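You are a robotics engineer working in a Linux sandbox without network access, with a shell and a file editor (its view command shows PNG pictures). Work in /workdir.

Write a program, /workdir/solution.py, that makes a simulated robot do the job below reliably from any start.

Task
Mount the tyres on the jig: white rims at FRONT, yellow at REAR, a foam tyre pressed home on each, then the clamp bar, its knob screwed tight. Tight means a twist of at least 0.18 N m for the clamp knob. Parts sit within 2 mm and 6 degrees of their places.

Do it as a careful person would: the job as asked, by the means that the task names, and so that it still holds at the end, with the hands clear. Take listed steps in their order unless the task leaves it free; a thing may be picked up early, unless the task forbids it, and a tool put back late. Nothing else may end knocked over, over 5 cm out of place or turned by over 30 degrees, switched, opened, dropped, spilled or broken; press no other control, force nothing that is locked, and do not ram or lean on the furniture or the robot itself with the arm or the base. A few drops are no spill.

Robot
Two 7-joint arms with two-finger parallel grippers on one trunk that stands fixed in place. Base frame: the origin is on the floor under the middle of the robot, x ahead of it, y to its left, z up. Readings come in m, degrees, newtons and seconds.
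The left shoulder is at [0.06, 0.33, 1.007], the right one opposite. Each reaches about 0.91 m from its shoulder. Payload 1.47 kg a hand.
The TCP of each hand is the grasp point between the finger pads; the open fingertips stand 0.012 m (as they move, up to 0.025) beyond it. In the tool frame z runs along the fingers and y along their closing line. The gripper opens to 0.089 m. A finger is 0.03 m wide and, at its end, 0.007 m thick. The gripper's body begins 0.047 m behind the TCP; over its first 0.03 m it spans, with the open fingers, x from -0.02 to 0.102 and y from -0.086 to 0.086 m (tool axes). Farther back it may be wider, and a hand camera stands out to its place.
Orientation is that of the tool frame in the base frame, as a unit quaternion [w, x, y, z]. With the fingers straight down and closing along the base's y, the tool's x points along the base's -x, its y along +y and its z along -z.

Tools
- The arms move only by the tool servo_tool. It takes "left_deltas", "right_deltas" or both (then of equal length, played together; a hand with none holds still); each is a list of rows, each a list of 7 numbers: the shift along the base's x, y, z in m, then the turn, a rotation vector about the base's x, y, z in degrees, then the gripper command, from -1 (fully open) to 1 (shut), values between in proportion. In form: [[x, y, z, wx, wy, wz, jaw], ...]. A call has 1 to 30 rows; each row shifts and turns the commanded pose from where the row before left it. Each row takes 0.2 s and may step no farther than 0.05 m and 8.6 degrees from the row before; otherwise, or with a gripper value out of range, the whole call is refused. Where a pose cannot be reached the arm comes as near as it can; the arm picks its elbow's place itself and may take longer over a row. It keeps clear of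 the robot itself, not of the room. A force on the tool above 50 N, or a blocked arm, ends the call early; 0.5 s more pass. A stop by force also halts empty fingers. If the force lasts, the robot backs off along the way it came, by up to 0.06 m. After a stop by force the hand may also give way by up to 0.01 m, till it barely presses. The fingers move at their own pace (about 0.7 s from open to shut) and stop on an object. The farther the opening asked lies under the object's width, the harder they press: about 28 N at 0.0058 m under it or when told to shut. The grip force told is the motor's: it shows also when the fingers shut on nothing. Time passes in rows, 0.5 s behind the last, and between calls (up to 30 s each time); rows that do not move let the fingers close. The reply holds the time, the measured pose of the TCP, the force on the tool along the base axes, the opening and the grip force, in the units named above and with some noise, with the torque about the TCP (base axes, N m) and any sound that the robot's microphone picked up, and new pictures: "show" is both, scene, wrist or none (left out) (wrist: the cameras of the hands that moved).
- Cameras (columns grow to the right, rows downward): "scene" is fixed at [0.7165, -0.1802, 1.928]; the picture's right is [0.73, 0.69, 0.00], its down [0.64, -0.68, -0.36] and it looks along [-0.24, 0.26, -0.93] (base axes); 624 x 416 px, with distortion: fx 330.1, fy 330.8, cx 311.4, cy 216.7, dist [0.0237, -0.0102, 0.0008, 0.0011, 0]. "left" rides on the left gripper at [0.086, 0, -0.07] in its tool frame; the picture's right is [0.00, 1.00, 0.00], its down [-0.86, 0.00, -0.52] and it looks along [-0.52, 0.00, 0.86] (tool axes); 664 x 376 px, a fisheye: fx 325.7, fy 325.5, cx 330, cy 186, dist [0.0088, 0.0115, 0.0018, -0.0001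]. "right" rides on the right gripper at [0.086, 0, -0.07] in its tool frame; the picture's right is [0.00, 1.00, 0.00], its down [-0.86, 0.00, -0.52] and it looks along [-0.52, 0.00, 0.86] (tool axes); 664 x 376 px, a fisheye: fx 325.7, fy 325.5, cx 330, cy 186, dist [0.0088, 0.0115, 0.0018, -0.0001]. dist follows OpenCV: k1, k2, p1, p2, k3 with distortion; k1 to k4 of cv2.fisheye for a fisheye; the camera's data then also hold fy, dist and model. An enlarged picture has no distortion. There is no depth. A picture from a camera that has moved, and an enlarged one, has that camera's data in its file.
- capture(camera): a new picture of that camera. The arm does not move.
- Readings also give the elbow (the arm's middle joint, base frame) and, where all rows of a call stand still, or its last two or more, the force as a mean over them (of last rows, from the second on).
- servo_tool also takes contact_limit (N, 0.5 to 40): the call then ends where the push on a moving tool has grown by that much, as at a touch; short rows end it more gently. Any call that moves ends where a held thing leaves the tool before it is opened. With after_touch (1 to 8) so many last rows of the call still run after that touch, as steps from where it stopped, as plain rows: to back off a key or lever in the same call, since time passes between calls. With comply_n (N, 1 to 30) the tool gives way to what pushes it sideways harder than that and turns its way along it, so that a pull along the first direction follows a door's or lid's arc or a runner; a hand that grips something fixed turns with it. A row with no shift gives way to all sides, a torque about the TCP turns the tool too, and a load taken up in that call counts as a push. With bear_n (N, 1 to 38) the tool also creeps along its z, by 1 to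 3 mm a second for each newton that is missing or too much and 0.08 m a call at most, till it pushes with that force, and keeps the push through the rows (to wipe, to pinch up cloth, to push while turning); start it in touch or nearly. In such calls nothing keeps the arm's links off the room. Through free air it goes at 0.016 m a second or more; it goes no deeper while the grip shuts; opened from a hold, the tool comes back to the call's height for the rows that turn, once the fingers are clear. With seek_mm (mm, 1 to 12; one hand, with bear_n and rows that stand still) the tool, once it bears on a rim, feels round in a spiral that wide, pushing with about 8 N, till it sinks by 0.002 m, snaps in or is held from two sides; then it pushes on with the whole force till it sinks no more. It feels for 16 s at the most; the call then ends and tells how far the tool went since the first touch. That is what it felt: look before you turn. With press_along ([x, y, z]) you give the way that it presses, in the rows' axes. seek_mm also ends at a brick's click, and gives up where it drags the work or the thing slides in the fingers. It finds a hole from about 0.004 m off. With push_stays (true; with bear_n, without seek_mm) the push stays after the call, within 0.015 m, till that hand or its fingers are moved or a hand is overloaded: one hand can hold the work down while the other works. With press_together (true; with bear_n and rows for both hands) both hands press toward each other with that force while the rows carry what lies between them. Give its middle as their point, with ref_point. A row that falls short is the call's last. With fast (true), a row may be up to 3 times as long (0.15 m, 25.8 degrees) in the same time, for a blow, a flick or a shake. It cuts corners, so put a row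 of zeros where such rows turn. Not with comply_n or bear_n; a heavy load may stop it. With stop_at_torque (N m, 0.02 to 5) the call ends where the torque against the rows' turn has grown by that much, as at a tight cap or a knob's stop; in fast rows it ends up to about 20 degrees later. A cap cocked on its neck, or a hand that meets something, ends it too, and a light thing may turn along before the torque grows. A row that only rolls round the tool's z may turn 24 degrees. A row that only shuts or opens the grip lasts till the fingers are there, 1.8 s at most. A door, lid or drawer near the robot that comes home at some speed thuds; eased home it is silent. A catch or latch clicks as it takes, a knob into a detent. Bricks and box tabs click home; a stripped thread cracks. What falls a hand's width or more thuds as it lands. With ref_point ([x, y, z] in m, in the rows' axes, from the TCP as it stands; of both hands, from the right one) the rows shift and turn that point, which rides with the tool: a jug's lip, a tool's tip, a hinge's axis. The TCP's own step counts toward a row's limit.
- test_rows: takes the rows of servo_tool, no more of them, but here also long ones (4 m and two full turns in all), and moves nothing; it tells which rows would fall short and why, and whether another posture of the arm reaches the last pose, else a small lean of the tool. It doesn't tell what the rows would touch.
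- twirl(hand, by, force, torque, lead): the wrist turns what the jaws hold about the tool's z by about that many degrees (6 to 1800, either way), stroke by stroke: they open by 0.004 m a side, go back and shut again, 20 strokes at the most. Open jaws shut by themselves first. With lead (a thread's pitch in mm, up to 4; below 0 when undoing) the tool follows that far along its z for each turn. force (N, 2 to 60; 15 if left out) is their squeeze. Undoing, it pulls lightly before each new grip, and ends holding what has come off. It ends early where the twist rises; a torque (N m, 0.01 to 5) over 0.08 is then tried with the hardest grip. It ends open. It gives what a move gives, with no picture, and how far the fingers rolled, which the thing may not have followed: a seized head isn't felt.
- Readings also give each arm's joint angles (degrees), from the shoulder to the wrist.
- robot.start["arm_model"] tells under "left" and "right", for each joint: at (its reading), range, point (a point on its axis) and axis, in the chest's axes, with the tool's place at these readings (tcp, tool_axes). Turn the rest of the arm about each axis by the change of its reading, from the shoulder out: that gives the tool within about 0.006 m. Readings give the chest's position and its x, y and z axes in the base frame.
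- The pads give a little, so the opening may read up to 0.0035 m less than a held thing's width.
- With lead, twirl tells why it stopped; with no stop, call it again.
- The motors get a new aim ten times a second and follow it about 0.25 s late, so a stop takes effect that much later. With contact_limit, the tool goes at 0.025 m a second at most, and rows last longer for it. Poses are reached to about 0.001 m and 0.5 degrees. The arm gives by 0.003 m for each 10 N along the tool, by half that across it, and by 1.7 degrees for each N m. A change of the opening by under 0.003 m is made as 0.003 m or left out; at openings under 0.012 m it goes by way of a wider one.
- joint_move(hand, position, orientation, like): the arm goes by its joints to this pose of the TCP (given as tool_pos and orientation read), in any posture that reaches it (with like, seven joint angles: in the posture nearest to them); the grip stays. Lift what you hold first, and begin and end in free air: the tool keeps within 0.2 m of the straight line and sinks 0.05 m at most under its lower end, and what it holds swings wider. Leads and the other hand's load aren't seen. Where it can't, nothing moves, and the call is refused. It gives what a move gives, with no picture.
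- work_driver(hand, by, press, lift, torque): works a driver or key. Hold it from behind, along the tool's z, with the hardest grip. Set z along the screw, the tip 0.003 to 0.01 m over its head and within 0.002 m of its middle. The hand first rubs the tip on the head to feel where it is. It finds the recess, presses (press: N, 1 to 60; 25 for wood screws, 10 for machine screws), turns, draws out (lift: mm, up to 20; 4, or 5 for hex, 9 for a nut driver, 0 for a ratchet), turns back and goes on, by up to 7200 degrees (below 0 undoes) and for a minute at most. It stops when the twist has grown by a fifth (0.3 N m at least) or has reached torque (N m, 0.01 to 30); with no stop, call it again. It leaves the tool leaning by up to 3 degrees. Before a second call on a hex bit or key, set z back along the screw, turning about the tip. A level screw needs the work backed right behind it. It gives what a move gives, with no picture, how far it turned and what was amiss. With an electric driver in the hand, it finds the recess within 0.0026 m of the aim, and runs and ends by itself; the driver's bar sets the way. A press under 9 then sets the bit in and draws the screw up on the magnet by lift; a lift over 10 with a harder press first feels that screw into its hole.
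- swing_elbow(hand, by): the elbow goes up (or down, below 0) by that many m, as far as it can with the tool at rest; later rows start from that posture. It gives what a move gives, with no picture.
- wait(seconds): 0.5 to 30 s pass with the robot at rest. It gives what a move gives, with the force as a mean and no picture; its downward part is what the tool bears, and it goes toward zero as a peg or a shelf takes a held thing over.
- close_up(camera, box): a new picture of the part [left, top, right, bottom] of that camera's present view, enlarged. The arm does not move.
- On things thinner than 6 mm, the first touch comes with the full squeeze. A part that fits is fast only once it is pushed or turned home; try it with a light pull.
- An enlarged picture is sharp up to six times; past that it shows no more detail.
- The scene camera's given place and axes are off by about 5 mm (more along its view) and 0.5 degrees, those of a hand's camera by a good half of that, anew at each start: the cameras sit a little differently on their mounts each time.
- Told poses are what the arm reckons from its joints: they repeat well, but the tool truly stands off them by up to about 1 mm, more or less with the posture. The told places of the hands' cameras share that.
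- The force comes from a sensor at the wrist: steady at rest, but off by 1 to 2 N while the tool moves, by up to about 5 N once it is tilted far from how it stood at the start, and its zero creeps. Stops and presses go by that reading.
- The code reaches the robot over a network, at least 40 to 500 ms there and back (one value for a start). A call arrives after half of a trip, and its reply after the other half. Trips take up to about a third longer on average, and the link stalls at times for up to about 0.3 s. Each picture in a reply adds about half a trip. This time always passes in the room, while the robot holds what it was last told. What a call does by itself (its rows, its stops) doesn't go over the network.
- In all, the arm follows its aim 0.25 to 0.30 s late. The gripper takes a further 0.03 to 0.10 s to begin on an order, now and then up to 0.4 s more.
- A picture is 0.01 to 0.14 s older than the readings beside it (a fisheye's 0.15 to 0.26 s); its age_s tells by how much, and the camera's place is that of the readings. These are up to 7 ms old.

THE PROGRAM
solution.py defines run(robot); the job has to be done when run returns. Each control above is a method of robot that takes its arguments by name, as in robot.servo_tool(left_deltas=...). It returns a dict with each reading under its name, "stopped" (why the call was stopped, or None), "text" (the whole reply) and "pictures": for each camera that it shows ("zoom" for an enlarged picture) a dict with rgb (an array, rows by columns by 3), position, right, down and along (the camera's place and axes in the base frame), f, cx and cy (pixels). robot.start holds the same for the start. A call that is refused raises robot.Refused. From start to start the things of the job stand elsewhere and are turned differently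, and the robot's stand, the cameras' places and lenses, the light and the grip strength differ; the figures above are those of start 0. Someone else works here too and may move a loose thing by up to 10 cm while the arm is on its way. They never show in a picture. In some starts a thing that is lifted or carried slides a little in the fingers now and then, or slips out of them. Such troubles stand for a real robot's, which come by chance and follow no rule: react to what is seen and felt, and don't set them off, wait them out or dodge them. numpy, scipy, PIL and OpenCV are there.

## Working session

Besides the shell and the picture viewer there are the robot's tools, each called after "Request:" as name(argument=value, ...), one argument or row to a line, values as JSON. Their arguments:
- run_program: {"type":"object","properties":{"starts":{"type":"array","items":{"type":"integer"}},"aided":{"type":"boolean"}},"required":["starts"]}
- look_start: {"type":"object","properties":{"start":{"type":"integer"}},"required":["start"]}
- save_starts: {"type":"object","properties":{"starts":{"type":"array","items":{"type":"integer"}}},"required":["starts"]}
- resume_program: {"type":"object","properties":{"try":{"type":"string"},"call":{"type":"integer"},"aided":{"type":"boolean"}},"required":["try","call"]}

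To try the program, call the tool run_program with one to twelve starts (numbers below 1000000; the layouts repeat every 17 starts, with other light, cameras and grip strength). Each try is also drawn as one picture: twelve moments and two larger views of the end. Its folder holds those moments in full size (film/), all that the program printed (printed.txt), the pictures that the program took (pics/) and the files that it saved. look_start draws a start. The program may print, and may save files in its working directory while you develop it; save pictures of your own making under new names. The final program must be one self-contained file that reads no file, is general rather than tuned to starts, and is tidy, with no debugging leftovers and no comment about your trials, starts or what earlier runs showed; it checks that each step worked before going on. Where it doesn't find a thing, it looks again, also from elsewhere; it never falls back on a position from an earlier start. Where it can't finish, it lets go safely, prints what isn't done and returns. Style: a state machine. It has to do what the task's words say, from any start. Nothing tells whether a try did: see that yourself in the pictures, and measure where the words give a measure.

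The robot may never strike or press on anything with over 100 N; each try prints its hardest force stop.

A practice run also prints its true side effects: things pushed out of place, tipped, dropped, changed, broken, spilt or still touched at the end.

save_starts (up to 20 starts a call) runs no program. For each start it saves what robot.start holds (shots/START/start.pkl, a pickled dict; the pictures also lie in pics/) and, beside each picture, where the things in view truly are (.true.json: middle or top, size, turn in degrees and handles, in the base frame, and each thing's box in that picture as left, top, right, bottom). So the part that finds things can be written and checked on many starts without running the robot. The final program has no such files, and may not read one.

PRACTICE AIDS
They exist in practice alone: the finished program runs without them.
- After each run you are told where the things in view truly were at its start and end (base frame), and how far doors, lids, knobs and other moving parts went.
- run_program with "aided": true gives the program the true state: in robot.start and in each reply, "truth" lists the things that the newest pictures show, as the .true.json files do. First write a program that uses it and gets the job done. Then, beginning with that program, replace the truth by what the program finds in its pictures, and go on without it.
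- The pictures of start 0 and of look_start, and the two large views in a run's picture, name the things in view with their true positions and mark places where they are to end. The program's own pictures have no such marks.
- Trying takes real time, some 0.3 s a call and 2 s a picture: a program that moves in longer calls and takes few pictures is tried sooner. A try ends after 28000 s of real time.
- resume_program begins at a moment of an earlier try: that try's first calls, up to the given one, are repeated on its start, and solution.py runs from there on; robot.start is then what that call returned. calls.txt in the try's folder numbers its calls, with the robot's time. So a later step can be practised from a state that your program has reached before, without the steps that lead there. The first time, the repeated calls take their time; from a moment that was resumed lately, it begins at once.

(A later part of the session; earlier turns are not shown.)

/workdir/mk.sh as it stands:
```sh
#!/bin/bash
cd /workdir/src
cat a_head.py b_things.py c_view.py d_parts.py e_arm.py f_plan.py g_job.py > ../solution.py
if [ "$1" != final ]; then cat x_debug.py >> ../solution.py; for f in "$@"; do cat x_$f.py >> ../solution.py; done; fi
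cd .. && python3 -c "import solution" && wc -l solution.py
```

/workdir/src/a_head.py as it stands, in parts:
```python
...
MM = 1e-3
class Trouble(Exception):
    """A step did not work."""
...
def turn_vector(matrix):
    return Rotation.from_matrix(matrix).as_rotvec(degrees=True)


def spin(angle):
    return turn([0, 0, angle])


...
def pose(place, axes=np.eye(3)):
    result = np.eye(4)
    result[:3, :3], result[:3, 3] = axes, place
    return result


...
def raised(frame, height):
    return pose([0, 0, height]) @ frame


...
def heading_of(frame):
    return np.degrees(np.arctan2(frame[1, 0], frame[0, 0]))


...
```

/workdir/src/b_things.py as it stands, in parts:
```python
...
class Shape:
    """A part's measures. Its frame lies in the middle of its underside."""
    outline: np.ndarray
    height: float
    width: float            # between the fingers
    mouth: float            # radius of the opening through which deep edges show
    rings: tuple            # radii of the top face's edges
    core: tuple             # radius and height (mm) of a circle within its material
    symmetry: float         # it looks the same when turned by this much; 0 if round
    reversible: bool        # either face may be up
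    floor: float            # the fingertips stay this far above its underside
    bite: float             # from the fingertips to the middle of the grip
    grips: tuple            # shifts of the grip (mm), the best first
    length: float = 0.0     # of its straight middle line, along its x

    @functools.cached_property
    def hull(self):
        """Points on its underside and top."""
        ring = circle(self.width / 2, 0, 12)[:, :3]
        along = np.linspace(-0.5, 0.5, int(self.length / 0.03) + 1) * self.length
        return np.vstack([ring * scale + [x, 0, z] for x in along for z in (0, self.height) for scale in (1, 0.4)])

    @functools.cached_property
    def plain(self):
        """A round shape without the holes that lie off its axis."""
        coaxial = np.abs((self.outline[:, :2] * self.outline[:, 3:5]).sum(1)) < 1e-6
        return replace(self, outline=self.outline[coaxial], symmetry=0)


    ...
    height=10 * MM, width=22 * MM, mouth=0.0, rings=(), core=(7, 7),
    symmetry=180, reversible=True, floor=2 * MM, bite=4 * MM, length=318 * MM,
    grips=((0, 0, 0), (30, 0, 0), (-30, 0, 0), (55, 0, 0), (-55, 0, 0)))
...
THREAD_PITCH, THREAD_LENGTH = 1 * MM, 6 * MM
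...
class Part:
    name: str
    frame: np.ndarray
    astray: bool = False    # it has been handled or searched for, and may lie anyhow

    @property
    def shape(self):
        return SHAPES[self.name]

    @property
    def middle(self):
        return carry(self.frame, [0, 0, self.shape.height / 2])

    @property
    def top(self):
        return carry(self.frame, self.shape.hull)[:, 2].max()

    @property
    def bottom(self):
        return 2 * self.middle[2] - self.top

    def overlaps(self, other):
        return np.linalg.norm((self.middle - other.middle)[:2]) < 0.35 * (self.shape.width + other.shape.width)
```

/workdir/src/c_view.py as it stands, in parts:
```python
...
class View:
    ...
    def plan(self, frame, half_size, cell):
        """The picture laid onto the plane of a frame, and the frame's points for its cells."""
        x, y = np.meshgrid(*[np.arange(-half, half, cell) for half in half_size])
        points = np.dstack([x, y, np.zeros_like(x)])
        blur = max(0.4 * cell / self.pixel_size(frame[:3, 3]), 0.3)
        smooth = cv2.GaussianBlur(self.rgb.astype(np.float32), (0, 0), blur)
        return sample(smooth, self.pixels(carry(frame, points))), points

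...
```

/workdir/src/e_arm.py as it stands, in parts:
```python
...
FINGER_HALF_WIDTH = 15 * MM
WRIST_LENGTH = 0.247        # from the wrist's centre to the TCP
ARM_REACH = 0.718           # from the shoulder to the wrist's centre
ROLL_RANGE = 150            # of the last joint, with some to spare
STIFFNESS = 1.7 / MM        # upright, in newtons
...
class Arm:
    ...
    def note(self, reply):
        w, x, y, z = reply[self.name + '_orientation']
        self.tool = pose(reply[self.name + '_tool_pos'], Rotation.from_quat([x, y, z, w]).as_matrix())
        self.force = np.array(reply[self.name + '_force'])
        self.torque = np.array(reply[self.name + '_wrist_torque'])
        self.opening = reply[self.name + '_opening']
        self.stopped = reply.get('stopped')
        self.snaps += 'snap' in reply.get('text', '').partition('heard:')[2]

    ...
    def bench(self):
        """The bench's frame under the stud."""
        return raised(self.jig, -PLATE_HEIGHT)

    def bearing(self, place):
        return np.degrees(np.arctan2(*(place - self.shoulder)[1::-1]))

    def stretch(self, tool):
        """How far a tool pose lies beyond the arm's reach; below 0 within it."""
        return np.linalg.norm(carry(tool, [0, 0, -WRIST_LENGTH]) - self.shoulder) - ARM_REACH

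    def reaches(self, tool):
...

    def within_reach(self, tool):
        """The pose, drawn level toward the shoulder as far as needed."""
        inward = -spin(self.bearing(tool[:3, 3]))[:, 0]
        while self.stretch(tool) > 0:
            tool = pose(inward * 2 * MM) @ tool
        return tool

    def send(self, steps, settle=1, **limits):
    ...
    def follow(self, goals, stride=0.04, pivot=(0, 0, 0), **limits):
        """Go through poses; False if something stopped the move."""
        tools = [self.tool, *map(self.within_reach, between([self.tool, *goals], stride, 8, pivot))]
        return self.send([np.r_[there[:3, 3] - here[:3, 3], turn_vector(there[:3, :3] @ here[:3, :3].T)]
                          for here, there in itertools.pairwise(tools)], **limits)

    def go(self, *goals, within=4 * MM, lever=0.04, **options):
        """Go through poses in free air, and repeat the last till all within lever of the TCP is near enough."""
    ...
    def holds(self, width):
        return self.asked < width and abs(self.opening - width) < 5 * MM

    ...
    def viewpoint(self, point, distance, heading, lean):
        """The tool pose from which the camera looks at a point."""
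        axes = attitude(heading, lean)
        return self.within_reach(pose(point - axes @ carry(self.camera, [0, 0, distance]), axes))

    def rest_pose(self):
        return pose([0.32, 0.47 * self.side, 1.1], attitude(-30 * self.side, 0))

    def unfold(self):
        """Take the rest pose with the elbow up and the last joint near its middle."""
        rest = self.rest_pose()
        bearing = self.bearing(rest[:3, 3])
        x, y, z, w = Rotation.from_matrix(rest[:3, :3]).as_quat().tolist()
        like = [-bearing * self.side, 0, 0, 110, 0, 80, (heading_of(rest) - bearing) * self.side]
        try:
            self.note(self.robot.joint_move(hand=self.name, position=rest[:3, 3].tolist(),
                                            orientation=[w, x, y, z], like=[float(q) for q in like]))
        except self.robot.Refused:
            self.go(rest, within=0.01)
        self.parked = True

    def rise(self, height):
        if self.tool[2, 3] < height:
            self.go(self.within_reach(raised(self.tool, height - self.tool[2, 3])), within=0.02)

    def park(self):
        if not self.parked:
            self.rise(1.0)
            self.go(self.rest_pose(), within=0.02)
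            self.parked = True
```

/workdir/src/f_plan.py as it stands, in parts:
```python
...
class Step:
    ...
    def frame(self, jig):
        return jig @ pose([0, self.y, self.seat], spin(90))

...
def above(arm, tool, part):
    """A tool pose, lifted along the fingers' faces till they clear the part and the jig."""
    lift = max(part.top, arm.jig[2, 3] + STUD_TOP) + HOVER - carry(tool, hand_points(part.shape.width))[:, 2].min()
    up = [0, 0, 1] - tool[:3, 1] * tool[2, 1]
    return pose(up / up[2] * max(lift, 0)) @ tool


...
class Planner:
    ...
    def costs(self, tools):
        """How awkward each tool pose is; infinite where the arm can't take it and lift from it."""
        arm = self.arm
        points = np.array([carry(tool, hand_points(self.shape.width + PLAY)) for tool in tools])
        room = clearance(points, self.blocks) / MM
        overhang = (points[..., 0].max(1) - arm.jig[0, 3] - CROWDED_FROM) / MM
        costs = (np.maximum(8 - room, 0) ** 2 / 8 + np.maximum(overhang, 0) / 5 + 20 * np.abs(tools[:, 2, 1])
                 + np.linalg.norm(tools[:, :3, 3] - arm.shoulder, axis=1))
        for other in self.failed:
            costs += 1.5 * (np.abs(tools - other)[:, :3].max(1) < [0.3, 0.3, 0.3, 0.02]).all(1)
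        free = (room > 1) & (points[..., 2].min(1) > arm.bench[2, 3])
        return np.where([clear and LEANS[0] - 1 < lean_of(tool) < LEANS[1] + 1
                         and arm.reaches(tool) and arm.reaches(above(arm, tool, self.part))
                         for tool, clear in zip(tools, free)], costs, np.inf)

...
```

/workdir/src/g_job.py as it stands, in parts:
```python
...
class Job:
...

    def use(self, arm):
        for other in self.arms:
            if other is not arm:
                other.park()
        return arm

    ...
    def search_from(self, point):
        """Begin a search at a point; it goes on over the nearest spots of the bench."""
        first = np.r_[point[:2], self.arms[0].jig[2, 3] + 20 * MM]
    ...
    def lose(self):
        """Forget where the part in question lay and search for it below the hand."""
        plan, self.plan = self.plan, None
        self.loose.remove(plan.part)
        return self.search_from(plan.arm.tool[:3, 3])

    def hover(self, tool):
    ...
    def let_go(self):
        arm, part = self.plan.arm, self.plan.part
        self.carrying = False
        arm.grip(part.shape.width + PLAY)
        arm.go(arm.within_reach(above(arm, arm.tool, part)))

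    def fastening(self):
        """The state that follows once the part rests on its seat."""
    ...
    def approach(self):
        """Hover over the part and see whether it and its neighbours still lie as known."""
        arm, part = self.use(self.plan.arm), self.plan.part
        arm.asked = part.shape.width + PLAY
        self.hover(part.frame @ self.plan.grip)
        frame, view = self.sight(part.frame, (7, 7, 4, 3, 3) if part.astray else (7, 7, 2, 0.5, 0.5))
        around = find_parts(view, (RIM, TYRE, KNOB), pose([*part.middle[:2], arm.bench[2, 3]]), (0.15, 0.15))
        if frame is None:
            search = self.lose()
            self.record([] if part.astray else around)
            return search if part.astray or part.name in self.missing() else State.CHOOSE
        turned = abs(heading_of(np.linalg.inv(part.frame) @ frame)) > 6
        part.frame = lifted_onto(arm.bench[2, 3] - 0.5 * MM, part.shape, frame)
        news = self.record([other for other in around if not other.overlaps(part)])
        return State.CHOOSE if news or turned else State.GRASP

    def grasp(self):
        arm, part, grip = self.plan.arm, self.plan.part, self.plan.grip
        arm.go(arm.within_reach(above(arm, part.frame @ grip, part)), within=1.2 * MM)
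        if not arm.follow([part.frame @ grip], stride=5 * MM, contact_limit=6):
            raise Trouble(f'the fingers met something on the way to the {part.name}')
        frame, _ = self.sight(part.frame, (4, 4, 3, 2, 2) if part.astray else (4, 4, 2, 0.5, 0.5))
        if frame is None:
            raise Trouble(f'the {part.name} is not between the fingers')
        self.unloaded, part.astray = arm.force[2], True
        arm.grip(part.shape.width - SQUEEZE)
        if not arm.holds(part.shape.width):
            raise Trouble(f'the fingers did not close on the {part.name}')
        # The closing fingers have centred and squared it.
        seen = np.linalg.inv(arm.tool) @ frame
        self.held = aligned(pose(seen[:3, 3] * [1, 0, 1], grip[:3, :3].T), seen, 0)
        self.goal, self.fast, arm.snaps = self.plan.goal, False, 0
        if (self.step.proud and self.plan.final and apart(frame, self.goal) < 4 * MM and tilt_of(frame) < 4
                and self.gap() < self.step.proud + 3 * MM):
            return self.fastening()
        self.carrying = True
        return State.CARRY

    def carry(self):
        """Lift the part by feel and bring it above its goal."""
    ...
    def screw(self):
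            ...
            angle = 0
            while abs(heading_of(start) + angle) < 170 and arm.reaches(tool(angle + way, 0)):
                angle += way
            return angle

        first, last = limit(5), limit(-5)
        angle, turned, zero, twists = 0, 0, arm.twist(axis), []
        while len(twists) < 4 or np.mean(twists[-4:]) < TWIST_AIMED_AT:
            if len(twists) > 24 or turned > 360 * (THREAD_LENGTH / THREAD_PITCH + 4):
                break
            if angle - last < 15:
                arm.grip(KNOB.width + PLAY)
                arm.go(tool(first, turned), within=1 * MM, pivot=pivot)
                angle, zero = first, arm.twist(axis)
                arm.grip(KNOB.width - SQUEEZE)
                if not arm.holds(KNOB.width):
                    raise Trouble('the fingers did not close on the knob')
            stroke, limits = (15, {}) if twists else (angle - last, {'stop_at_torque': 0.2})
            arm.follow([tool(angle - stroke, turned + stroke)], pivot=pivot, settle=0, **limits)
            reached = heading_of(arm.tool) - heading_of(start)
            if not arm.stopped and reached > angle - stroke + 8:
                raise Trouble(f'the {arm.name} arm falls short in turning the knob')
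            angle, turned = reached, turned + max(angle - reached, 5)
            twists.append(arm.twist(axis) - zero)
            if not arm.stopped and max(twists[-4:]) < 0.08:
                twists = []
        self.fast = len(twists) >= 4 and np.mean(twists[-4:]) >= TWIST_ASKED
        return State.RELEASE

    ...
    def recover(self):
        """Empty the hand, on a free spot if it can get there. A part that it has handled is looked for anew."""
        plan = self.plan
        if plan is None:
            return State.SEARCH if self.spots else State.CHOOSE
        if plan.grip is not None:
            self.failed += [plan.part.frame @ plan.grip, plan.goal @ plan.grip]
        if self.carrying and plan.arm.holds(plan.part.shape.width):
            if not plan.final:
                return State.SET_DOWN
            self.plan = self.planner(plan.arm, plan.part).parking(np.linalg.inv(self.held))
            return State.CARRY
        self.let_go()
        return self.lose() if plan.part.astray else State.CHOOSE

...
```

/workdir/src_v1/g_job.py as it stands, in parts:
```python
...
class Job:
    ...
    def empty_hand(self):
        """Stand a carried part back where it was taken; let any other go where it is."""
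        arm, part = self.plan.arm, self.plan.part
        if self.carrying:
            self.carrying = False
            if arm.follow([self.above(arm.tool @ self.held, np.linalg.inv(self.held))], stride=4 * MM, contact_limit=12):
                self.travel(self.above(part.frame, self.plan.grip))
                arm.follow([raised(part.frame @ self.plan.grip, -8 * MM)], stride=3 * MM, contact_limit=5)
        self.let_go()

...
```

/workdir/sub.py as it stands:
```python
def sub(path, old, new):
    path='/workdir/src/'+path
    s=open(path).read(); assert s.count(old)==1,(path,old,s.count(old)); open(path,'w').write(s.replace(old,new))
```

```bash
cd /workdir && cat ev2.py | head -40 && python3 ev2.py > /tmp/plans_before.txt 2>&1; python3 - <<'E'
from sub import sub
sub('e_arm.py', '''WRIST_LENGTH = 0.247        # from the wrist's centre to the TCP
ARM_REACH = 0.718           # from the shoulder to the wrist's centre
''', '''WRIST = (0.076, 0.247)      # its centre lies this far off the tool's axis and behind the TCP
ARM_REACH = 0.642           # from the shoulder to the wrist's centre
''')
sub('e_arm.py', '''        return np.linalg.norm(carry(tool, [0, 0, -WRIST_LENGTH]) - self.shoulder) - ARM_REACH
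''', '''        x, y, z = carry(np.linalg.inv(tool), self.shoulder)
        return np.hypot(np.hypot(x, y) - WRIST[0], z + WRIST[1]) - ARM_REACH
''')
sub('e_arm.py', '''    def within_reach(self, tool):
        """The pose, drawn level toward the shoulder as far as needed."""
        inward = -spin(self.bearing(tool[:3, 3]))[:, 0]
        while self.stretch(tool) > 0:
            tool = pose(inward * 2 * MM) @ tool
        return tool
''', '''    def within_reach(self, tool, spare=0.0):
        """The pose, drawn level toward the shoulder as far as needed."""
        inward = -spin(self.bearing(tool[:3, 3]))[:, 0]
        for shift in np.arange(0, 0.5, 2 * MM):
            drawn = pose(inward * shift) @ tool
            if self.stretch(drawn) <= -spare:
                return drawn
        raise Trouble(f'the {self.name} arm is too short')
''')
sub('e_arm.py', '''        return self.within_reach(pose(point - axes @ carry(self.camera, [0, 0, distance]), axes))
''', '''        return self.within_reach(pose(point - axes @ carry(self.camera, [0, 0, distance]), axes), 10 * MM)
''')
sub('e_arm.py', '''        self.opening = reply[self.name + '_opening']
''', '''        self.opening = reply[self.name + '_opening']
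        self.joints = np.array(reply[self.name + '_joint angles'])
''')
sub('e_arm.py', '''    def bearing(self, place):''', '''    @property
    def contorted(self):
        """Whether the posture has wandered toward the ends of the joints."""
        return np.abs(self.joints[[0, 2, 4]]).max() > 100 or self.joints[3] < 10

    def bearing(self, place):''')
sub('e_arm.py', '''        except self.robot.Refused:
            self.go(rest, within=0.01)
        self.parked = True

    def rise(self, height):
        if self.tool[2, 3] < height:
            self.go(self.within_reach(raised(self.tool, height - self.tool[2, 3])), within=0.02)

    def park(self):
        if not self.parked:
            self.rise(1.0)
            self.go(self.rest_pose(), within=0.02)
            self.parked = True
''', '''        except self.robot.Refused:
            self.go(rest, within=0.02)
        self.parked = True

    def rise(self, height):
        if self.tool[2, 3] < height:
            self.go(self.within_reach(raised(self.tool, height - self.tool[2, 3])), within=0.05)

    def park(self):
        if not self.parked:
            self.rise(1.0)
            self.go(self.rest_pose(), within=np.inf)
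            self.unfold()
''')
sub('g_job.py', '''            if other is not arm:
                other.park()
''', '''            if other is not arm or arm.contorted:
                other.park()
''')
sub('g_job.py', '''    def use(self, arm):
''', '''    def use(self, arm):
        """Clear the way for an arm, and set its posture right if need be."""
''')
sub('g_job.py', '''        arm.go(arm.within_reach(above(arm, arm.tool, part)))

    def fastening''', '''        arm.go(arm.within_reach(above(arm, arm.tool, part)), within=0.02)

    def fastening''')
sub('f_plan.py', '''        free = (room > 1) & (points[..., 2].min(1) > arm.bench[2, 3])
''', '''        free = (room > 1) & (points[..., 2].min(1) > arm.bench[2, 3]) & (slopes < 0.35)
''')
sub('f_plan.py', '''        costs = (np.maximum(8 - room, 0) ** 2 / 8 + np.maximum(overhang, 0) / 5 + 20 * np.abs(tools[:, 2, 1])
''', '''        slopes = np.abs(tools[:, 2, 1])     # of the closing line
        costs = (np.maximum(8 - room, 0) ** 2 / 8 + np.maximum(overhang, 0) / 5 + 20 * slopes
''')
sub('g_job.py', '''        """Forget where the part in question lay and search for it below the hand."""
        plan, self.plan = self.plan, None
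        self.loose.remove(plan.part)
        return self.search_from(plan.arm.tool[:3, 3])
''', '''        """Forget the part in question and search for it where it was last."""
        part, self.plan = self.plan.part, None
        self.loose.remove(part)
        return self.search_from(part.middle)
''')
sub('g_job.py', '''        if self.carrying and plan.arm.holds(plan.part.shape.width):
''', '''        if self.carrying:
            plan.part.frame = plan.arm.tool @ self.held
        if self.carrying and plan.arm.holds(plan.part.shape.width):
''')
sub('g_job.py', '''        turned = abs(heading_of(np.linalg.inv(part.frame) @ frame)) > 6
''', '''        turned = np.linalg.norm(turn_vector(part.frame[:3, :3].T @ frame[:3, :3])) > 6
''')
sub('g_job.py', '''        arm.go(arm.within_reach(above(arm, part.frame @ grip, part)), within=1.2 * MM)
        if not arm.follow([part.frame @ grip], stride=5 * MM, contact_limit=6):
            raise''', '''        tool = part.frame @ grip
        arm.go(arm.within_reach(above(arm, tool, part)), within=1.2 * MM)
        arm.follow([tool @ pose([0, 0, part.shape.sink])], stride=5 * MM, contact_limit=6)
        if arm.tool[2, 3] > tool[2, 3] + 3 * MM:
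            raise''')
sub('b_things.py', '''    length: float = 0.0     # of its straight middle line, along its x
''', '''    length: float = 0.0     # of its straight middle line, along its x
    sink: float = 0.0       # for a thin part the fingers feel this much deeper, till they meet the bench
''')
sub('b_things.py', '''bite=4 * MM, length=318 * MM,''', '''bite=4 * MM, length=318 * MM, sink=6 * MM,''')
E
./mk.sh && python3 ev2.py > /tmp/plans_after.txt 2>&1; wc -l /tmp/plans_*; diff /tmp/plans_before.txt /tmp/plans_after.txt | head -30 | cut -c1-260
```

```text
from ev1 import *
from builtins import print
class R: pass
J={0:(685,80),1:(635,130),2:(635,80),3:(585,80),4:(635,130),5:(535,-70),6:(635,-20),7:(585,-20),8:(585,130),9:(585,-20),10:(735,80),11:(685,130),12:(535,30),13:(635,30),14:(635,80),15:(685,30),16:(585,-20)}
import solution; solution.print=lambda *a,**k:None
def setup(s):
    st=pickle.load(open(f'shots/{s}/start.pkl','rb')); r=R(); r.start=st
    job=Job(r); j=pose([J[s][0]/1e3,J[s][1]/1e3,0.832])
    for a in job.arms: a.jig=j
    job.loose=[Part(t['name'],pose([*t['centre'][:2],0.82],spin(t['yaw']))) for t in truth(s)]
    return job
if __name__=='__main__':
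  for s in range(17):
    job=setup(s); out=[]; t0=time.time()
    while job.to_do:
        r=job.choose(); P=job.plan
        out.append(f"{P.arm.name[0]}{180-tilt_of(P.grip):.0f} {P.cost:.0f}"+('' if P.final and r is State.APPROACH else ' !!!'))
        job.loose.remove(P.part); job.mounted.append(Part(job.step.name,P.goal)); job.to_do.pop(0)
    print(s,f'{time.time()-t0:.0f}s',' | '.join(out))
1520 solution.py
  17 /tmp/plans_after.txt
  17 /tmp/plans_before.txt
  34 total
1,2c1,2
< 0 6s l0 2 | l0 2 | l0 2 | l10 5 | l10 3 | l20 4 | r10 3 | r0 1 | l0 4 | l0 1
< 1 5s l0 2 | l0 2 | l0 2 | l0 2 | l0 1 | l10 3 | r10 3 | r0 1 | l0 4 | l10 7
---
> 0 6s l0 2 | l0 2 | l10 3 | l10 5 | l10 3 | l20 4 | r10 3 | r0 1 | l0 4 | l0 1
> 1 6s l0 2 | l0 2 | l0 2 | l0 2 | l0 1 | l10 3 | r10 3 | r0 1 | l0 4 | l10 7
4c4
< 3 4s l0 1 | l0 2 | l0 2 | l0 2 | l0 1 | l20 4 | r0 1 | r0 1 | l0 4 | l0 1
---
> 3 5s l0 1 | l0 2 | l0 2 | l0 2 | l0 1 | l20 4 | r0 1 | r0 1 | l0 4 | l0 1
9c9
< 8 4s l0 1 | l0 2 | l0 1 | l0 2 | l0 1 | l0 1 | r0 1 | r0 1 | l0 4 | l0 1
---
> 8 5s l0 1 | l0 2 | l0 1 | l0 2 | l0 1 | l0 1 | r0 1 | r0 1 | l0 4 | l0 1
11c11
< 10 7s l0 2 | l10 3 | l20 6 | l20 6 | l10 3 | l30 6 | r20 4 | r10 3 | l20 5 | l20 4
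---
> 10 7s l0 2 | l10 3 | l20 6 | l20 6 | l10 3 | l30 6 | r20 4 | r10 3 | l30 5 | l10 4
16c16
< 15 6s l0 2 | l0 2 | r20 4 | l20 6 | l10 3 | r20 6 | r10 3 | r0 1 | l10 4 | l10 3
---
> 15 7s l0 2 | l0 2 | r20 4 | l20 6 | l10 3 | r20 6 | r10 3 | r0 1 | l10 4 | l10 3
```

```bash
cd /workdir && python3 - <<'E'
from sub import sub
sub('g_job.py', '''            if not arm.stopped and reached > angle - stroke + 8:
                raise Trouble(f'the {arm.name} arm falls short in turning the knob')
''', '''            if not arm.stopped and reached > angle - stroke + 8:
                last = reached + 5      # the arm turns no farther
''')
sub('g_job.py', '''            if len(twists) > 24 or turned > 360 * (THREAD_LENGTH / THREAD_PITCH + 4):
''', '''            if len(twists) > 24 or first - last < 30 or turned > 360 * (THREAD_LENGTH / THREAD_PITCH + 4):
''')
sub('e_arm.py', 'within=0.05)', 'within=0.03)')
E
./mk.sh wild
```

```text
1544 solution.py
```

Request:
run_program(
  starts=[67,70,73,74,76,79],
  aided=true,
)

```text
start 67: the program ran to its end; ended at 761 s after 390 calls; force stops 0; side effects: none; picture: runs/027_start67/film.png
truly, at the start (base frame, m): white rim middle [0.6, 0.195, 0.833], turned -67.0 degrees; white rim middle [0.452, 0.299, 0.833], turned -29.0 degrees; yellow rim middle [0.639, 0.299, 0.833], turned -38.0 degrees; yellow rim middle [0.492, 0.14, 0.833], turned -13.0 degrees; clamp bar middle [0.42, 0.05, 0.825], turned -91.0 degrees; foam tyre middle [0.499, -0.157, 0.832], turned -106.0 degrees; foam tyre middle [0.482, -0.375, 0.832], turned -91.0 degrees; foam tyre middle [0.545, -0.266, 0.832], turned -58.0 degrees; foam tyre middle [0.609, -0.399, 0.832], turned 20.0 degrees; clamp knob middle [0.468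, 0.029, 0.83], turned -93.0 degrees
truly, at the end (base frame, m): white rim middle [0.585, 0.026, 0.845], turned -30.0 degrees; white rim middle [0.585, 0.104, 0.845], turned -30.0 degrees; yellow rim middle [0.585, -0.144, 0.845], turned -90.0 degrees; yellow rim middle [0.585, -0.066, 0.845], turned -31.0 degrees; clamp bar middle [0.584, -0.019, 0.863], turned -90.0 degrees; foam tyre middle [0.585, -0.144, 0.846], turned -173.0 degrees; foam tyre middle [0.585, 0.104, 0.846], turned -111.0 degrees; foam tyre middle [0.585, -0.066, 0.846], turned -59.0 degrees; foam tyre middle [0.585, 0.026, 0.846], turned 20.0 degrees; clamp knob middle [0.585, -0.02, 0.878], turned -130.0 degrees; receiver cover middle [0.455, 0.573, 0.752], turned -85.0 degrees; hump battery middle [0.53, 0.573, 0.749], turned -84.0 degrees; radio receiver middle [0.465, 0.673, 0.748], turned -98.0 degrees
truly, parts that move: charger start key slides from 0 (shut) to 2 (open) mm: -0 at the start, -0 to -0 on the way, -0 at the end; charger current dial turns from 0 (shut) to 90 (open) degrees: 0 at the start, 0 to 0 on the way, 0 at the end; front left suspension arm turns from 0 (shut) to 4 (open) degrees: -0 at the start, -0 to -0 on the way, -0 at the end
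176 CARRY: the left arm was stopped in row 6 (left hand): the held thing left the tool; the commanded pose is now the measured one
188 STRAY yellow rim [595.4 294.6 834.8] t1 [0.8, 0.96, 0.95] [594. 297. 833.] t0
262 DROP foam tyre at [-71.5 121.5  94.7]
262 SEAT: let go on purpose
282 STRAY foam tyre [495.1  64.  833.5] t0 [0.83, 0.86, 0.87] [495.  66. 832.] t0
421 DROP foam tyre at [ -56.7 -112.    94.5]
421 SEAT: let go on purpose
434 STRAY foam tyre [ 471.8 -128.6  830.4] t0 [0.77, 0.72, 0.81] [ 471. -128.  832.] t180
489 DROP clamp bar at [-4.2 -1.9 90.2]
489 SEAT: let go on purpose
504 STRAY clamp bar [511.8 -18.4 824. ] t1 [0.83, 0.74, 0.86] [511. -18. 825.] t0
761 All parts are mounted.

start 70: the program ran to its end; ended at 890 s after 463 calls; force stops 0; side effects: none; picture: runs/027_start70/film.png
truly, at the start (base frame, m): white rim middle [0.655, 0.282, 0.833], turned -73.0 degrees; white rim middle [0.532, 0.388, 0.833], turned -54.0 degrees; yellow rim middle [0.645, 0.368, 0.833], turned -77.0 degrees; yellow rim middle [0.561, 0.276, 0.833], turned -34.0 degrees; clamp bar middle [0.475, 0.083, 0.825], turned -91.0 degrees; foam tyre middle [0.525, -0.15, 0.832], turned 176.0 degrees; foam tyre middle [0.539, -0.241, 0.832], turned -97.0 degrees; foam tyre middle [0.627, -0.136, 0.832], turned -77.0 degrees; foam tyre middle [0.664, -0.277, 0.832], turned 157.0 degrees; clamp knob middle [0.557, 0.148, 0.83], turned -109.0 degrees
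truly, at the end (base frame, m): white rim middle [0.635, 0.204, 0.845], turned -30.0 degrees; white rim middle [0.635, 0.126, 0.845], turned -90.0 degrees; yellow rim middle [0.635, -0.044, 0.845], turned -90.0 degrees; yellow rim middle [0.635, 0.034, 0.845], turned -27.0 degrees; clamp bar middle [0.635, 0.08, 0.863], turned -90.0 degrees; foam tyre middle [0.635, 0.204, 0.846], turned 177.0 degrees; foam tyre middle [0.635, -0.044, 0.846], turned -144.0 degrees; foam tyre middle [0.635, 0.126, 0.846], turned -84.0 degrees; foam tyre middle [0.635, 0.034, 0.846], turned 160.0 degrees; clamp knob middle [0.635, 0.08, 0.878], turned 74.0 degrees; receiver cover middle [0.505, 0.673, 0.752], turned -85.0 degrees
truly, parts that move: charger start key slides from 0 (shut) to 2 (open) mm: -0 at the start, -0 to -0 on the way, -0 at the end; charger current dial turns from 0 (shut) to 90 (open) degrees: 0 at the start, 0 to 0 on the way, 0 at the end; front left steering knuckle turns from -18 (shut) to 18 (open) degrees: -0 at the start, -0 to -0 on the way, -0 at the end; front left suspension arm turns from 0 (shut) to 4 (open) degrees: -0 at the start, -0 to -0 on the way, -0 at the end; front right suspension arm turns from 0 (shut) to 4 (open) degrees: -0 at the start, -0 to -0 on the way, -0 at the end; front left tie rod turns from -20 (shut) to 20 (open) degrees: 0 at the start, 0 to 0 on the way, 0 at the end
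90 DROP white rim at [-14.  114.6  97.5]
90 SEAT: let go on purpose
100 STRAY white rim [579.3 182.4 842. ] t21 [0.79, 0.88, 0.86] [578. 181. 842.] t21
192 DROP yellow rim at [-77.3 -52.7  78.5]
192 SEAT: let go on purpose
206 STRAY yellow rim [558.5  56.9 834.4] t1 [0.9, 0.98, 0.96] [556.  55. 833.] t0
232 GRASP: the yellow rim is not between the fingers
246 STRAY yellow rim [543.6 -30.1 835.1] t3 [0.91, 0.87, 0.67] [542. -30. 833.] t0
448 DROP foam tyre at [ -23.7 -111.4   94.6]
448 SEAT: let go on purpose
462 STRAY foam tyre [610.9 -21.7 856.9] t33 [0.84, 0.84, 0.87] [611. -23. 859.] t33
529 DROP clamp bar at [-14.7  -7.3  88. ]
529 SEAT: let go on purpose
541 STRAY clamp bar [577.4  67.2 828.6] t13 [0.58, 0.76, 0.74] [577.  66. 825.] t0
568 STRAY clamp bar [552.2  67.  828.2] t12 [0.68, 0.84, 0.8] [552.  66. 825.] t0
636 DROP clamp knob at [-28.5  11.2 109.3]
636 SEAT: let go on purpose
647 STRAY clamp knob [502.5  83.  831.5] t2 [0.85, 0.98, 0.97] [501.  81. 830.] t0
890 All parts are mounted.

start 73: the program ran to its end; ended at 936 s after 429 calls; force stops 0; side effects: none; picture: runs/027_start73/film.png
truly, at the start (base frame, m): white rim middle [0.457, 0.034, 0.833], turned -102.0 degrees; white rim middle [0.411, 0.24, 0.833], turned -60.0 degrees; yellow rim middle [0.571, 0.237, 0.833], turned -97.0 degrees; yellow rim middle [0.415, 0.147, 0.833], turned -55.0 degrees; clamp bar middle [0.373, -0.078, 0.825], turned -90.0 degrees; foam tyre middle [0.413, -0.311, 0.832], turned -83.0 degrees; foam tyre middle [0.447, -0.441, 0.832], turned -89.0 degrees; foam tyre middle [0.498, -0.274, 0.832], turned -179.0 degrees; foam tyre middle [0.547, -0.439, 0.832], turned 156.0 degrees; clamp knob middle [0.446, -0.075, 0.83], turned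 -97.0 degrees; lid middle [0.72, 0.22, 0.983], turned -90.0 degrees; fuel bottle middle [0.72, 0.22, 0.904], turned -90.0 degrees; lid middle [0.78, 0.14, 0.903], turned -90.0 degrees
truly, at the end (base frame, m): white rim middle [0.535, -0.024, 0.845], turned -90.0 degrees; white rim middle [0.535, 0.054, 0.845], turned -90.0 degrees; yellow rim middle [0.535, -0.116, 0.845], turned -90.0 degrees; yellow rim middle [0.535, -0.194, 0.845], turned -30.0 degrees; clamp bar middle [0.535, -0.071, 0.863], turned -90.0 degrees; foam tyre middle [0.535, 0.054, 0.846], turned -83.0 degrees; foam tyre middle [0.535, -0.024, 0.846], turned -89.0 degrees; foam tyre middle [0.535, -0.116, 0.846], turned -179.0 degrees; foam tyre middle [0.535, -0.194, 0.846], turned 156.0 degrees; clamp knob middle [0.535, -0.07, 0.878], turned -63.0 degrees; receiver cover middle [0.405, 0.523, 0.752], turned -85.0 degrees; hump battery middle [0.48, 0.523, 0.749], turned -84.0 degrees; radio receiver middle [0.415, 0.623, 0.748], turned -98.0 degrees; servo middle [0.565, 0.494, 0.762], turned -102.0 degrees; servo middle [0.565, 0.566, 0.762], turned -82.0 degrees
truly, parts that move: front left steering knuckle turns from -18 (shut) to 18 (open) degrees: -0 at the start, -0 to -0 on the way, -0 at the end; front left suspension arm turns from 0 (shut) to 4 (open) degrees: -0 at the start, -0 to -0 on the way, -0 at the end; front right suspension arm turns from 0 (shut) to 4 (open) degrees: -0 at the start, -0 to -0 on the way, -0 at the end; front right steering knuckle turns from -18 (shut) to 18 (open) degrees: -0 at the start, -0 to -0 on the way, -0 at the end
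119 GRASP: the fingers met something on the way to the white rim
158 CHECK: the white rim is not seated
180 STRAY white rim [534.6 -22.1 843.7] t1 [0.91, 0.88, 0.9] [535. -24. 845.] t0
482 DROP clamp bar at [11.5 -3.6 88.8]
482 SEAT: let go on purpose
500 STRAY clamp bar [596.2 -70.5 825.2] t2 [0.87, 0.91, 0.93] [596. -73. 825.] t0
560 DROP clamp knob at [-16.5  20.7 108.5]
560 SEAT: let go on purpose
576 STRAY clamp knob [407.  -46.4 830.5] t176 [0.76, 0.93, 0.77] [408. -48. 830.] t180
627 STRAY clamp knob [432.9 -68.3 834.1] t90 [0.74, 0.88, 0.81] [433. -70. 835.] t90
686 STRAY clamp knob [433.3 -67.4 830.1] t2 [0.83, 0.98, 0.97] [434. -69. 830.] t0
936 All parts are mounted.

start 74: the program ran to its end; ended at 946 s after 498 calls; force stops 0; side effects: none; picture: runs/027_start74/film.png
truly, at the start (base frame, m): white rim middle [0.63, 0.196, 0.833], turned -84.0 degrees; white rim middle [0.507, 0.297, 0.833], turned -79.0 degrees; yellow rim middle [0.634, 0.33, 0.833], turned -40.0 degrees; yellow rim middle [0.545, 0.101, 0.833], turned -26.0 degrees; clamp bar middle [0.478, -0.025, 0.825], turned -88.0 degrees; foam tyre middle [0.517, -0.261, 0.832], turned -92.0 degrees; foam tyre middle [0.537, -0.361, 0.832], turned -72.0 degrees; foam tyre middle [0.68, -0.23, 0.832], turned -77.0 degrees; foam tyre middle [0.685, -0.351, 0.832], turned -91.0 degrees; clamp knob middle [0.554, -0.018, 0.83], turned -93.0 degrees
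truly, at the end (base frame, m): white rim middle [0.635, 0.026, 0.845], turned -90.0 degrees; white rim middle [0.635, 0.104, 0.845], turned -90.0 degrees; yellow rim middle [0.635, -0.144, 0.845], turned -31.0 degrees; yellow rim middle [0.635, -0.066, 0.845], turned -30.0 degrees; clamp bar middle [0.635, -0.02, 0.863], turned -90.0 degrees; foam tyre middle [0.635, 0.104, 0.846], turned -92.0 degrees; foam tyre middle [0.635, 0.026, 0.846], turned -159.0 degrees; foam tyre middle [0.635, -0.144, 0.846], turned -77.0 degrees; foam tyre middle [0.635, -0.066, 0.846], turned -91.0 degrees; clamp knob middle [0.635, -0.02, 0.878], turned 110.0 degrees; receiver cover middle [0.505, 0.573, 0.752], turned -85.0 degrees; hump battery middle [0.58, 0.573, 0.749], turned -84.0 degrees; radio receiver middle [0.515, 0.673, 0.748], turned -98.0 degrees
truly, parts that move: charger start key slides from 0 (shut) to 2 (open) mm: -0 at the start, -0 to -0 on the way, -0 at the end; charger current dial turns from 0 (shut) to 90 (open) degrees: 0 at the start, 0 to 0 on the way, 0 at the end; front left suspension arm turns from 0 (shut) to 4 (open) degrees: -0 at the start, -0 to -0 on the way, -0 at the end; front right suspension arm turns from 0 (shut) to 4 (open) degrees: -0 at the start, -0 to -0 on the way, -0 at the end; front right steering knuckle turns from -18 (shut) to 18 (open) degrees: -0 at the start, -0 to -0 on the way, -0 at the end
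252 DROP foam tyre at [-54.4  67.5 105.5]
252 SEAT: let go on purpose
270 STRAY foam tyre [527.9  22.8 832.9] t0 [0.79, 0.7, 0.88] [529.  21. 832.] t180
404 DROP clamp bar at [ 2.2 -9.4 92. ]
404 SEAT: let go on purpose
419 STRAY clamp bar [569.1 -25.6 831.3] t16 [0.2, 0.62, 0.38]
447 STRAY clamp bar [542. -53. 825.] t11 [0.9, 0.85, 0.74]
490 STRAY clamp knob [479.1 -26.8 828.3] t178 [0.9, 0.95, 0.76] [479. -29. 830.] t180
537 STRAY clamp knob [533.5 -20.6 833.3] t90 [0.79, 0.67, 0.82] [534. -21. 835.] t90
587 STRAY clamp knob [534.3 -21.1 827.2] t1 [0.94, 0.95, 0.96] [535. -22. 830.] t0
611 DROP clamp knob at [ -6.5  16.  107.9]
611 SEAT: let go on purpose
624 STRAY clamp knob [633.   21.  880.6] t90 [0.73, 0.53, 0.69] [633.  20. 883.] t90
679 STRAY clamp knob [535.1 -17.6 828. ] t1 [0.95, 0.97, 0.98] [536. -19. 830.] t0
946 All parts are mounted.

start 76: the program ran to its end; ended at 883 s after 430 calls; force stops 0; side effects: none; picture: runs/027_start76/film.png
truly, at the start (base frame, m): white rim middle [0.604, 0.356, 0.833], turned -100.0 degrees; white rim middle [0.492, 0.456, 0.833], turned -74.0 degrees; yellow rim middle [0.606, 0.459, 0.833], turned -61.0 degrees; yellow rim middle [0.518, 0.333, 0.833], turned -40.0 degrees; clamp bar middle [0.419, 0.057, 0.825], turned -87.0 degrees; foam tyre middle [0.504, -0.118, 0.832], turned -82.0 degrees; foam tyre middle [0.5, -0.238, 0.832], turned -107.0 degrees; foam tyre middle [0.61, -0.077, 0.832], turned -53.0 degrees; foam tyre middle [0.624, -0.216, 0.832], turned -76.0 degrees; clamp knob middle [0.504, 0.024, 0.83], turned -62.0 degrees; lid middle [0.77, 0.42, 0.983], turned -90.0 degrees
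truly, at the end (base frame, m): white rim middle [0.585, 0.176, 0.845], turned -90.0 degrees; white rim middle [0.585, 0.254, 0.845], turned 30.0 degrees; yellow rim middle [0.585, 0.006, 0.845], turned -30.0 degrees; yellow rim middle [0.585, 0.084, 0.845], turned -30.0 degrees; clamp bar middle [0.585, 0.13, 0.863], turned -90.0 degrees; foam tyre middle [0.585, 0.176, 0.846], turned -82.0 degrees; foam tyre middle [0.585, 0.084, 0.846], turned -107.0 degrees; foam tyre middle [0.585, 0.254, 0.846], turned -53.0 degrees; foam tyre middle [0.585, 0.006, 0.846], turned -76.0 degrees; clamp knob middle [0.585, 0.13, 0.878], turned -159.0 degrees; red plug middle [0.515, -0.693, 0.826], turned -90.0 degrees; receiver cover middle [0.455, 0.723, 0.752], turned -85.0 degrees
truly, parts that move: charger start key slides from 0 (shut) to 2 (open) mm: -0 at the start, -0 to -0 on the way, -0 at the end; charger current dial turns from 0 (shut) to 90 (open) degrees: 0 at the start, 0 to 0 on the way, 0 at the end; front right suspension arm turns from 0 (shut) to 4 (open) degrees: -0 at the start, -0 to -0 on the way, -0 at the end; front left suspension arm turns from 0 (shut) to 4 (open) degrees: -0 at the start, -0 to -0 on the way, -0 at the end; front left steering knuckle turns from -18 (shut) to 18 (open) degrees: -0 at the start, -0 to -0 on the way, -0 at the end
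94 DROP white rim at [ -6.4 140.6  96.3]
94 SEAT: let go on purpose
199 STRAY white rim [502.2  66.9 847.4] t94 [0.74, 0.83, 0.63] [501.  66. 846.] t95
246 STRAY white rim [488.2 130.8 834.9] t1 [0.92, 0.95, 0.94] [486. 130. 833.] t0
375 DROP yellow rim at [ -33.6 -112.9   95.2]
375 SEAT: let go on purpose
389 STRAY yellow rim [552.6  40.8 846.3] t1 [0.96, 0.97, 0.92] [551.  40. 845.] t0
610 DROP clamp bar at [-2.3 10.1 88.5]
610 SEAT: let go on purpose
623 STRAY clamp bar [511.2 140.  827. ] t1 [0.93, 0.81, 0.93] [510. 139. 825.] t0
883 All parts are mounted.

start 79: the program ran to its end; ended at 1064 s after 510 calls; force stops 0; side effects: none; picture: runs/027_start79/film.png
truly, at the start (base frame, m): white rim middle [0.69, 0.355, 0.833], turned -86.0 degrees; white rim middle [0.59, 0.433, 0.833], turned -57.0 degrees; yellow rim middle [0.689, 0.449, 0.833], turned -52.0 degrees; yellow rim middle [0.595, 0.338, 0.833], turned -45.0 degrees; clamp bar middle [0.524, 0.192, 0.825], turned -89.0 degrees; foam tyre middle [0.538, -0.111, 0.832], turned -77.0 degrees; foam tyre middle [0.581, -0.229, 0.832], turned -106.0 degrees; foam tyre middle [0.706, -0.075, 0.832], turned -59.0 degrees; foam tyre middle [0.685, -0.188, 0.832], turned -82.0 degrees; clamp knob middle [0.608, 0.105, 0.83], turned -81.0 degrees; red plug middle [0.615, -0.693, 0.826], turned -90.0 degrees
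truly, at the end (base frame, m): white rim middle [0.685, 0.254, 0.845], turned -90.0 degrees; white rim middle [0.685, 0.176, 0.845], turned -30.0 degrees; yellow rim middle [0.685, 0.006, 0.845], turned -29.0 degrees; yellow rim middle [0.685, 0.084, 0.845], turned -30.0 degrees; clamp bar middle [0.684, 0.129, 0.863], turned -90.0 degrees; foam tyre middle [0.685, 0.254, 0.846], turned -69.0 degrees; foam tyre middle [0.685, 0.176, 0.846], turned -104.0 degrees; foam tyre middle [0.685, 0.006, 0.846], turned -57.0 degrees; foam tyre middle [0.685, 0.084, 0.846], turned -68.0 degrees; clamp knob middle [0.685, 0.13, 0.878], turned -10.0 degrees
truly, parts that move: charger start key slides from 0 (shut) to 2 (open) mm: -0 at the start, -0 to -0 on the way, -0 at the end; charger current dial turns from 0 (shut) to 90 (open) degrees: 0 at the start, 0 to 0 on the way, 0 at the end; front left suspension arm turns from 0 (shut) to 4 (open) degrees: -0 at the start, -0 to -0 on the way, -0 at the end; front left tie rod turns from -20 (shut) to 20 (open) degrees: 0 at the start, 0 to 0 on the way, 0 at the end; front right suspension arm turns from 0 (shut) to 4 (open) degrees: -0 at the start, -0 to -0 on the way, -0 at the end; front belt pulley turns from 0 (shut) to 360 (open) degrees: 1.4 at the start, 1.4 to 1.4 on the way, 1.4 at the end; front right steering knuckle turns from -18 (shut) to 18 (open) degrees: -0 at the start, -0 to -0 on the way, -0 at the end; front left steering knuckle turns from -18 (shut) to 18 (open) degrees: -0 at the start, -0 to -0 on the way, -0 at the end
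230 DROP foam tyre at [ -2.9 128.7  94.4]
230 SEAT: let go on purpose
242 STRAY foam tyre [695.1 236.5 860.2] t38 [0.73, 0.72, 0.79] [694. 237. 860.] t38
348 CARRY: the right arm was stopped in row 10 (right hand): the held thing left the tool; the commanded pose is now the measured one
364 STRAY foam tyre [ 601.1 -112.8  830.5] t0 [0.87, 0.88, 0.87] [ 601. -114.  832.] t0
491 DROP clamp bar at [-5.  -9.  88.6]
491 SEAT: let go on purpose
503 STRAY clamp bar [627.9 124.3 826.7] t3 [0.86, 0.76, 0.89] [627. 124. 825.] t180
535 STRAY clamp bar [606.8 145.2 828.2] t14 [0.75, 0.88, 0.4] [607. 145. 825.] t180
620 STRAY clamp knob [562.1 105.4 837.2] t91 [0.67, 0.85, 0.51] [561. 106. 835.] t90
666 STRAY clamp knob [587.8 131.9 831.1] t2 [0.82, 0.98, 0.96] [586. 132. 830.] t0
703 DROP clamp knob at [-57.   -8.2 110.6]
703 SEAT: let go on purpose
714 STRAY clamp knob [547.1  89.2 831.8] t176 [0.81, 0.91, 0.74] [546.  90. 830.] t180
763 STRAY clamp knob [588.5 139.9 836.6] t91 [0.75, 0.88, 0.8] [587. 140. 835.] t90
817 STRAY clamp knob [588.3 130.6 831.1] t2 [0.83, 0.98, 0.98] [587. 131. 830.] t0
1064 All parts are mounted.
```

```bash
cd /workdir; cat mk.sh; wc -l src/*; ls runs | tail -20
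```

```text
#!/bin/bash
cd /workdir/src
cat a_head.py b_things.py c_view.py d_parts.py e_arm.py f_plan.py g_job.py > ../solution.py
if [ "$1" != final ]; then cat x_debug.py >> ../solution.py; for f in "$@"; do cat x_$f.py >> ../solution.py; done; fi
cd .. && python3 -c "import solution" && wc -l solution.py
   98 src/a_head.py
  133 src/b_things.py
  155 src/c_view.py
  245 src/d_parts.py
  168 src/e_arm.py
  203 src/f_plan.py
  450 src/g_job.py
   27 src/x_coll2.py
   27 src/x_collect.py
   68 src/x_debug.py
   30 src/x_drop.py
   16 src/x_exp.py
   24 src/x_wild.py
 1644 total
022_start52
022_start55
022_start58
023_start60
023_start61
023_start63
023_start64
023_start66
023_start67
024_start67
025_start64
026_start64
026_start66
026_start67
027_start67
027_start70
027_start73
027_start74
027_start76
027_start79
```

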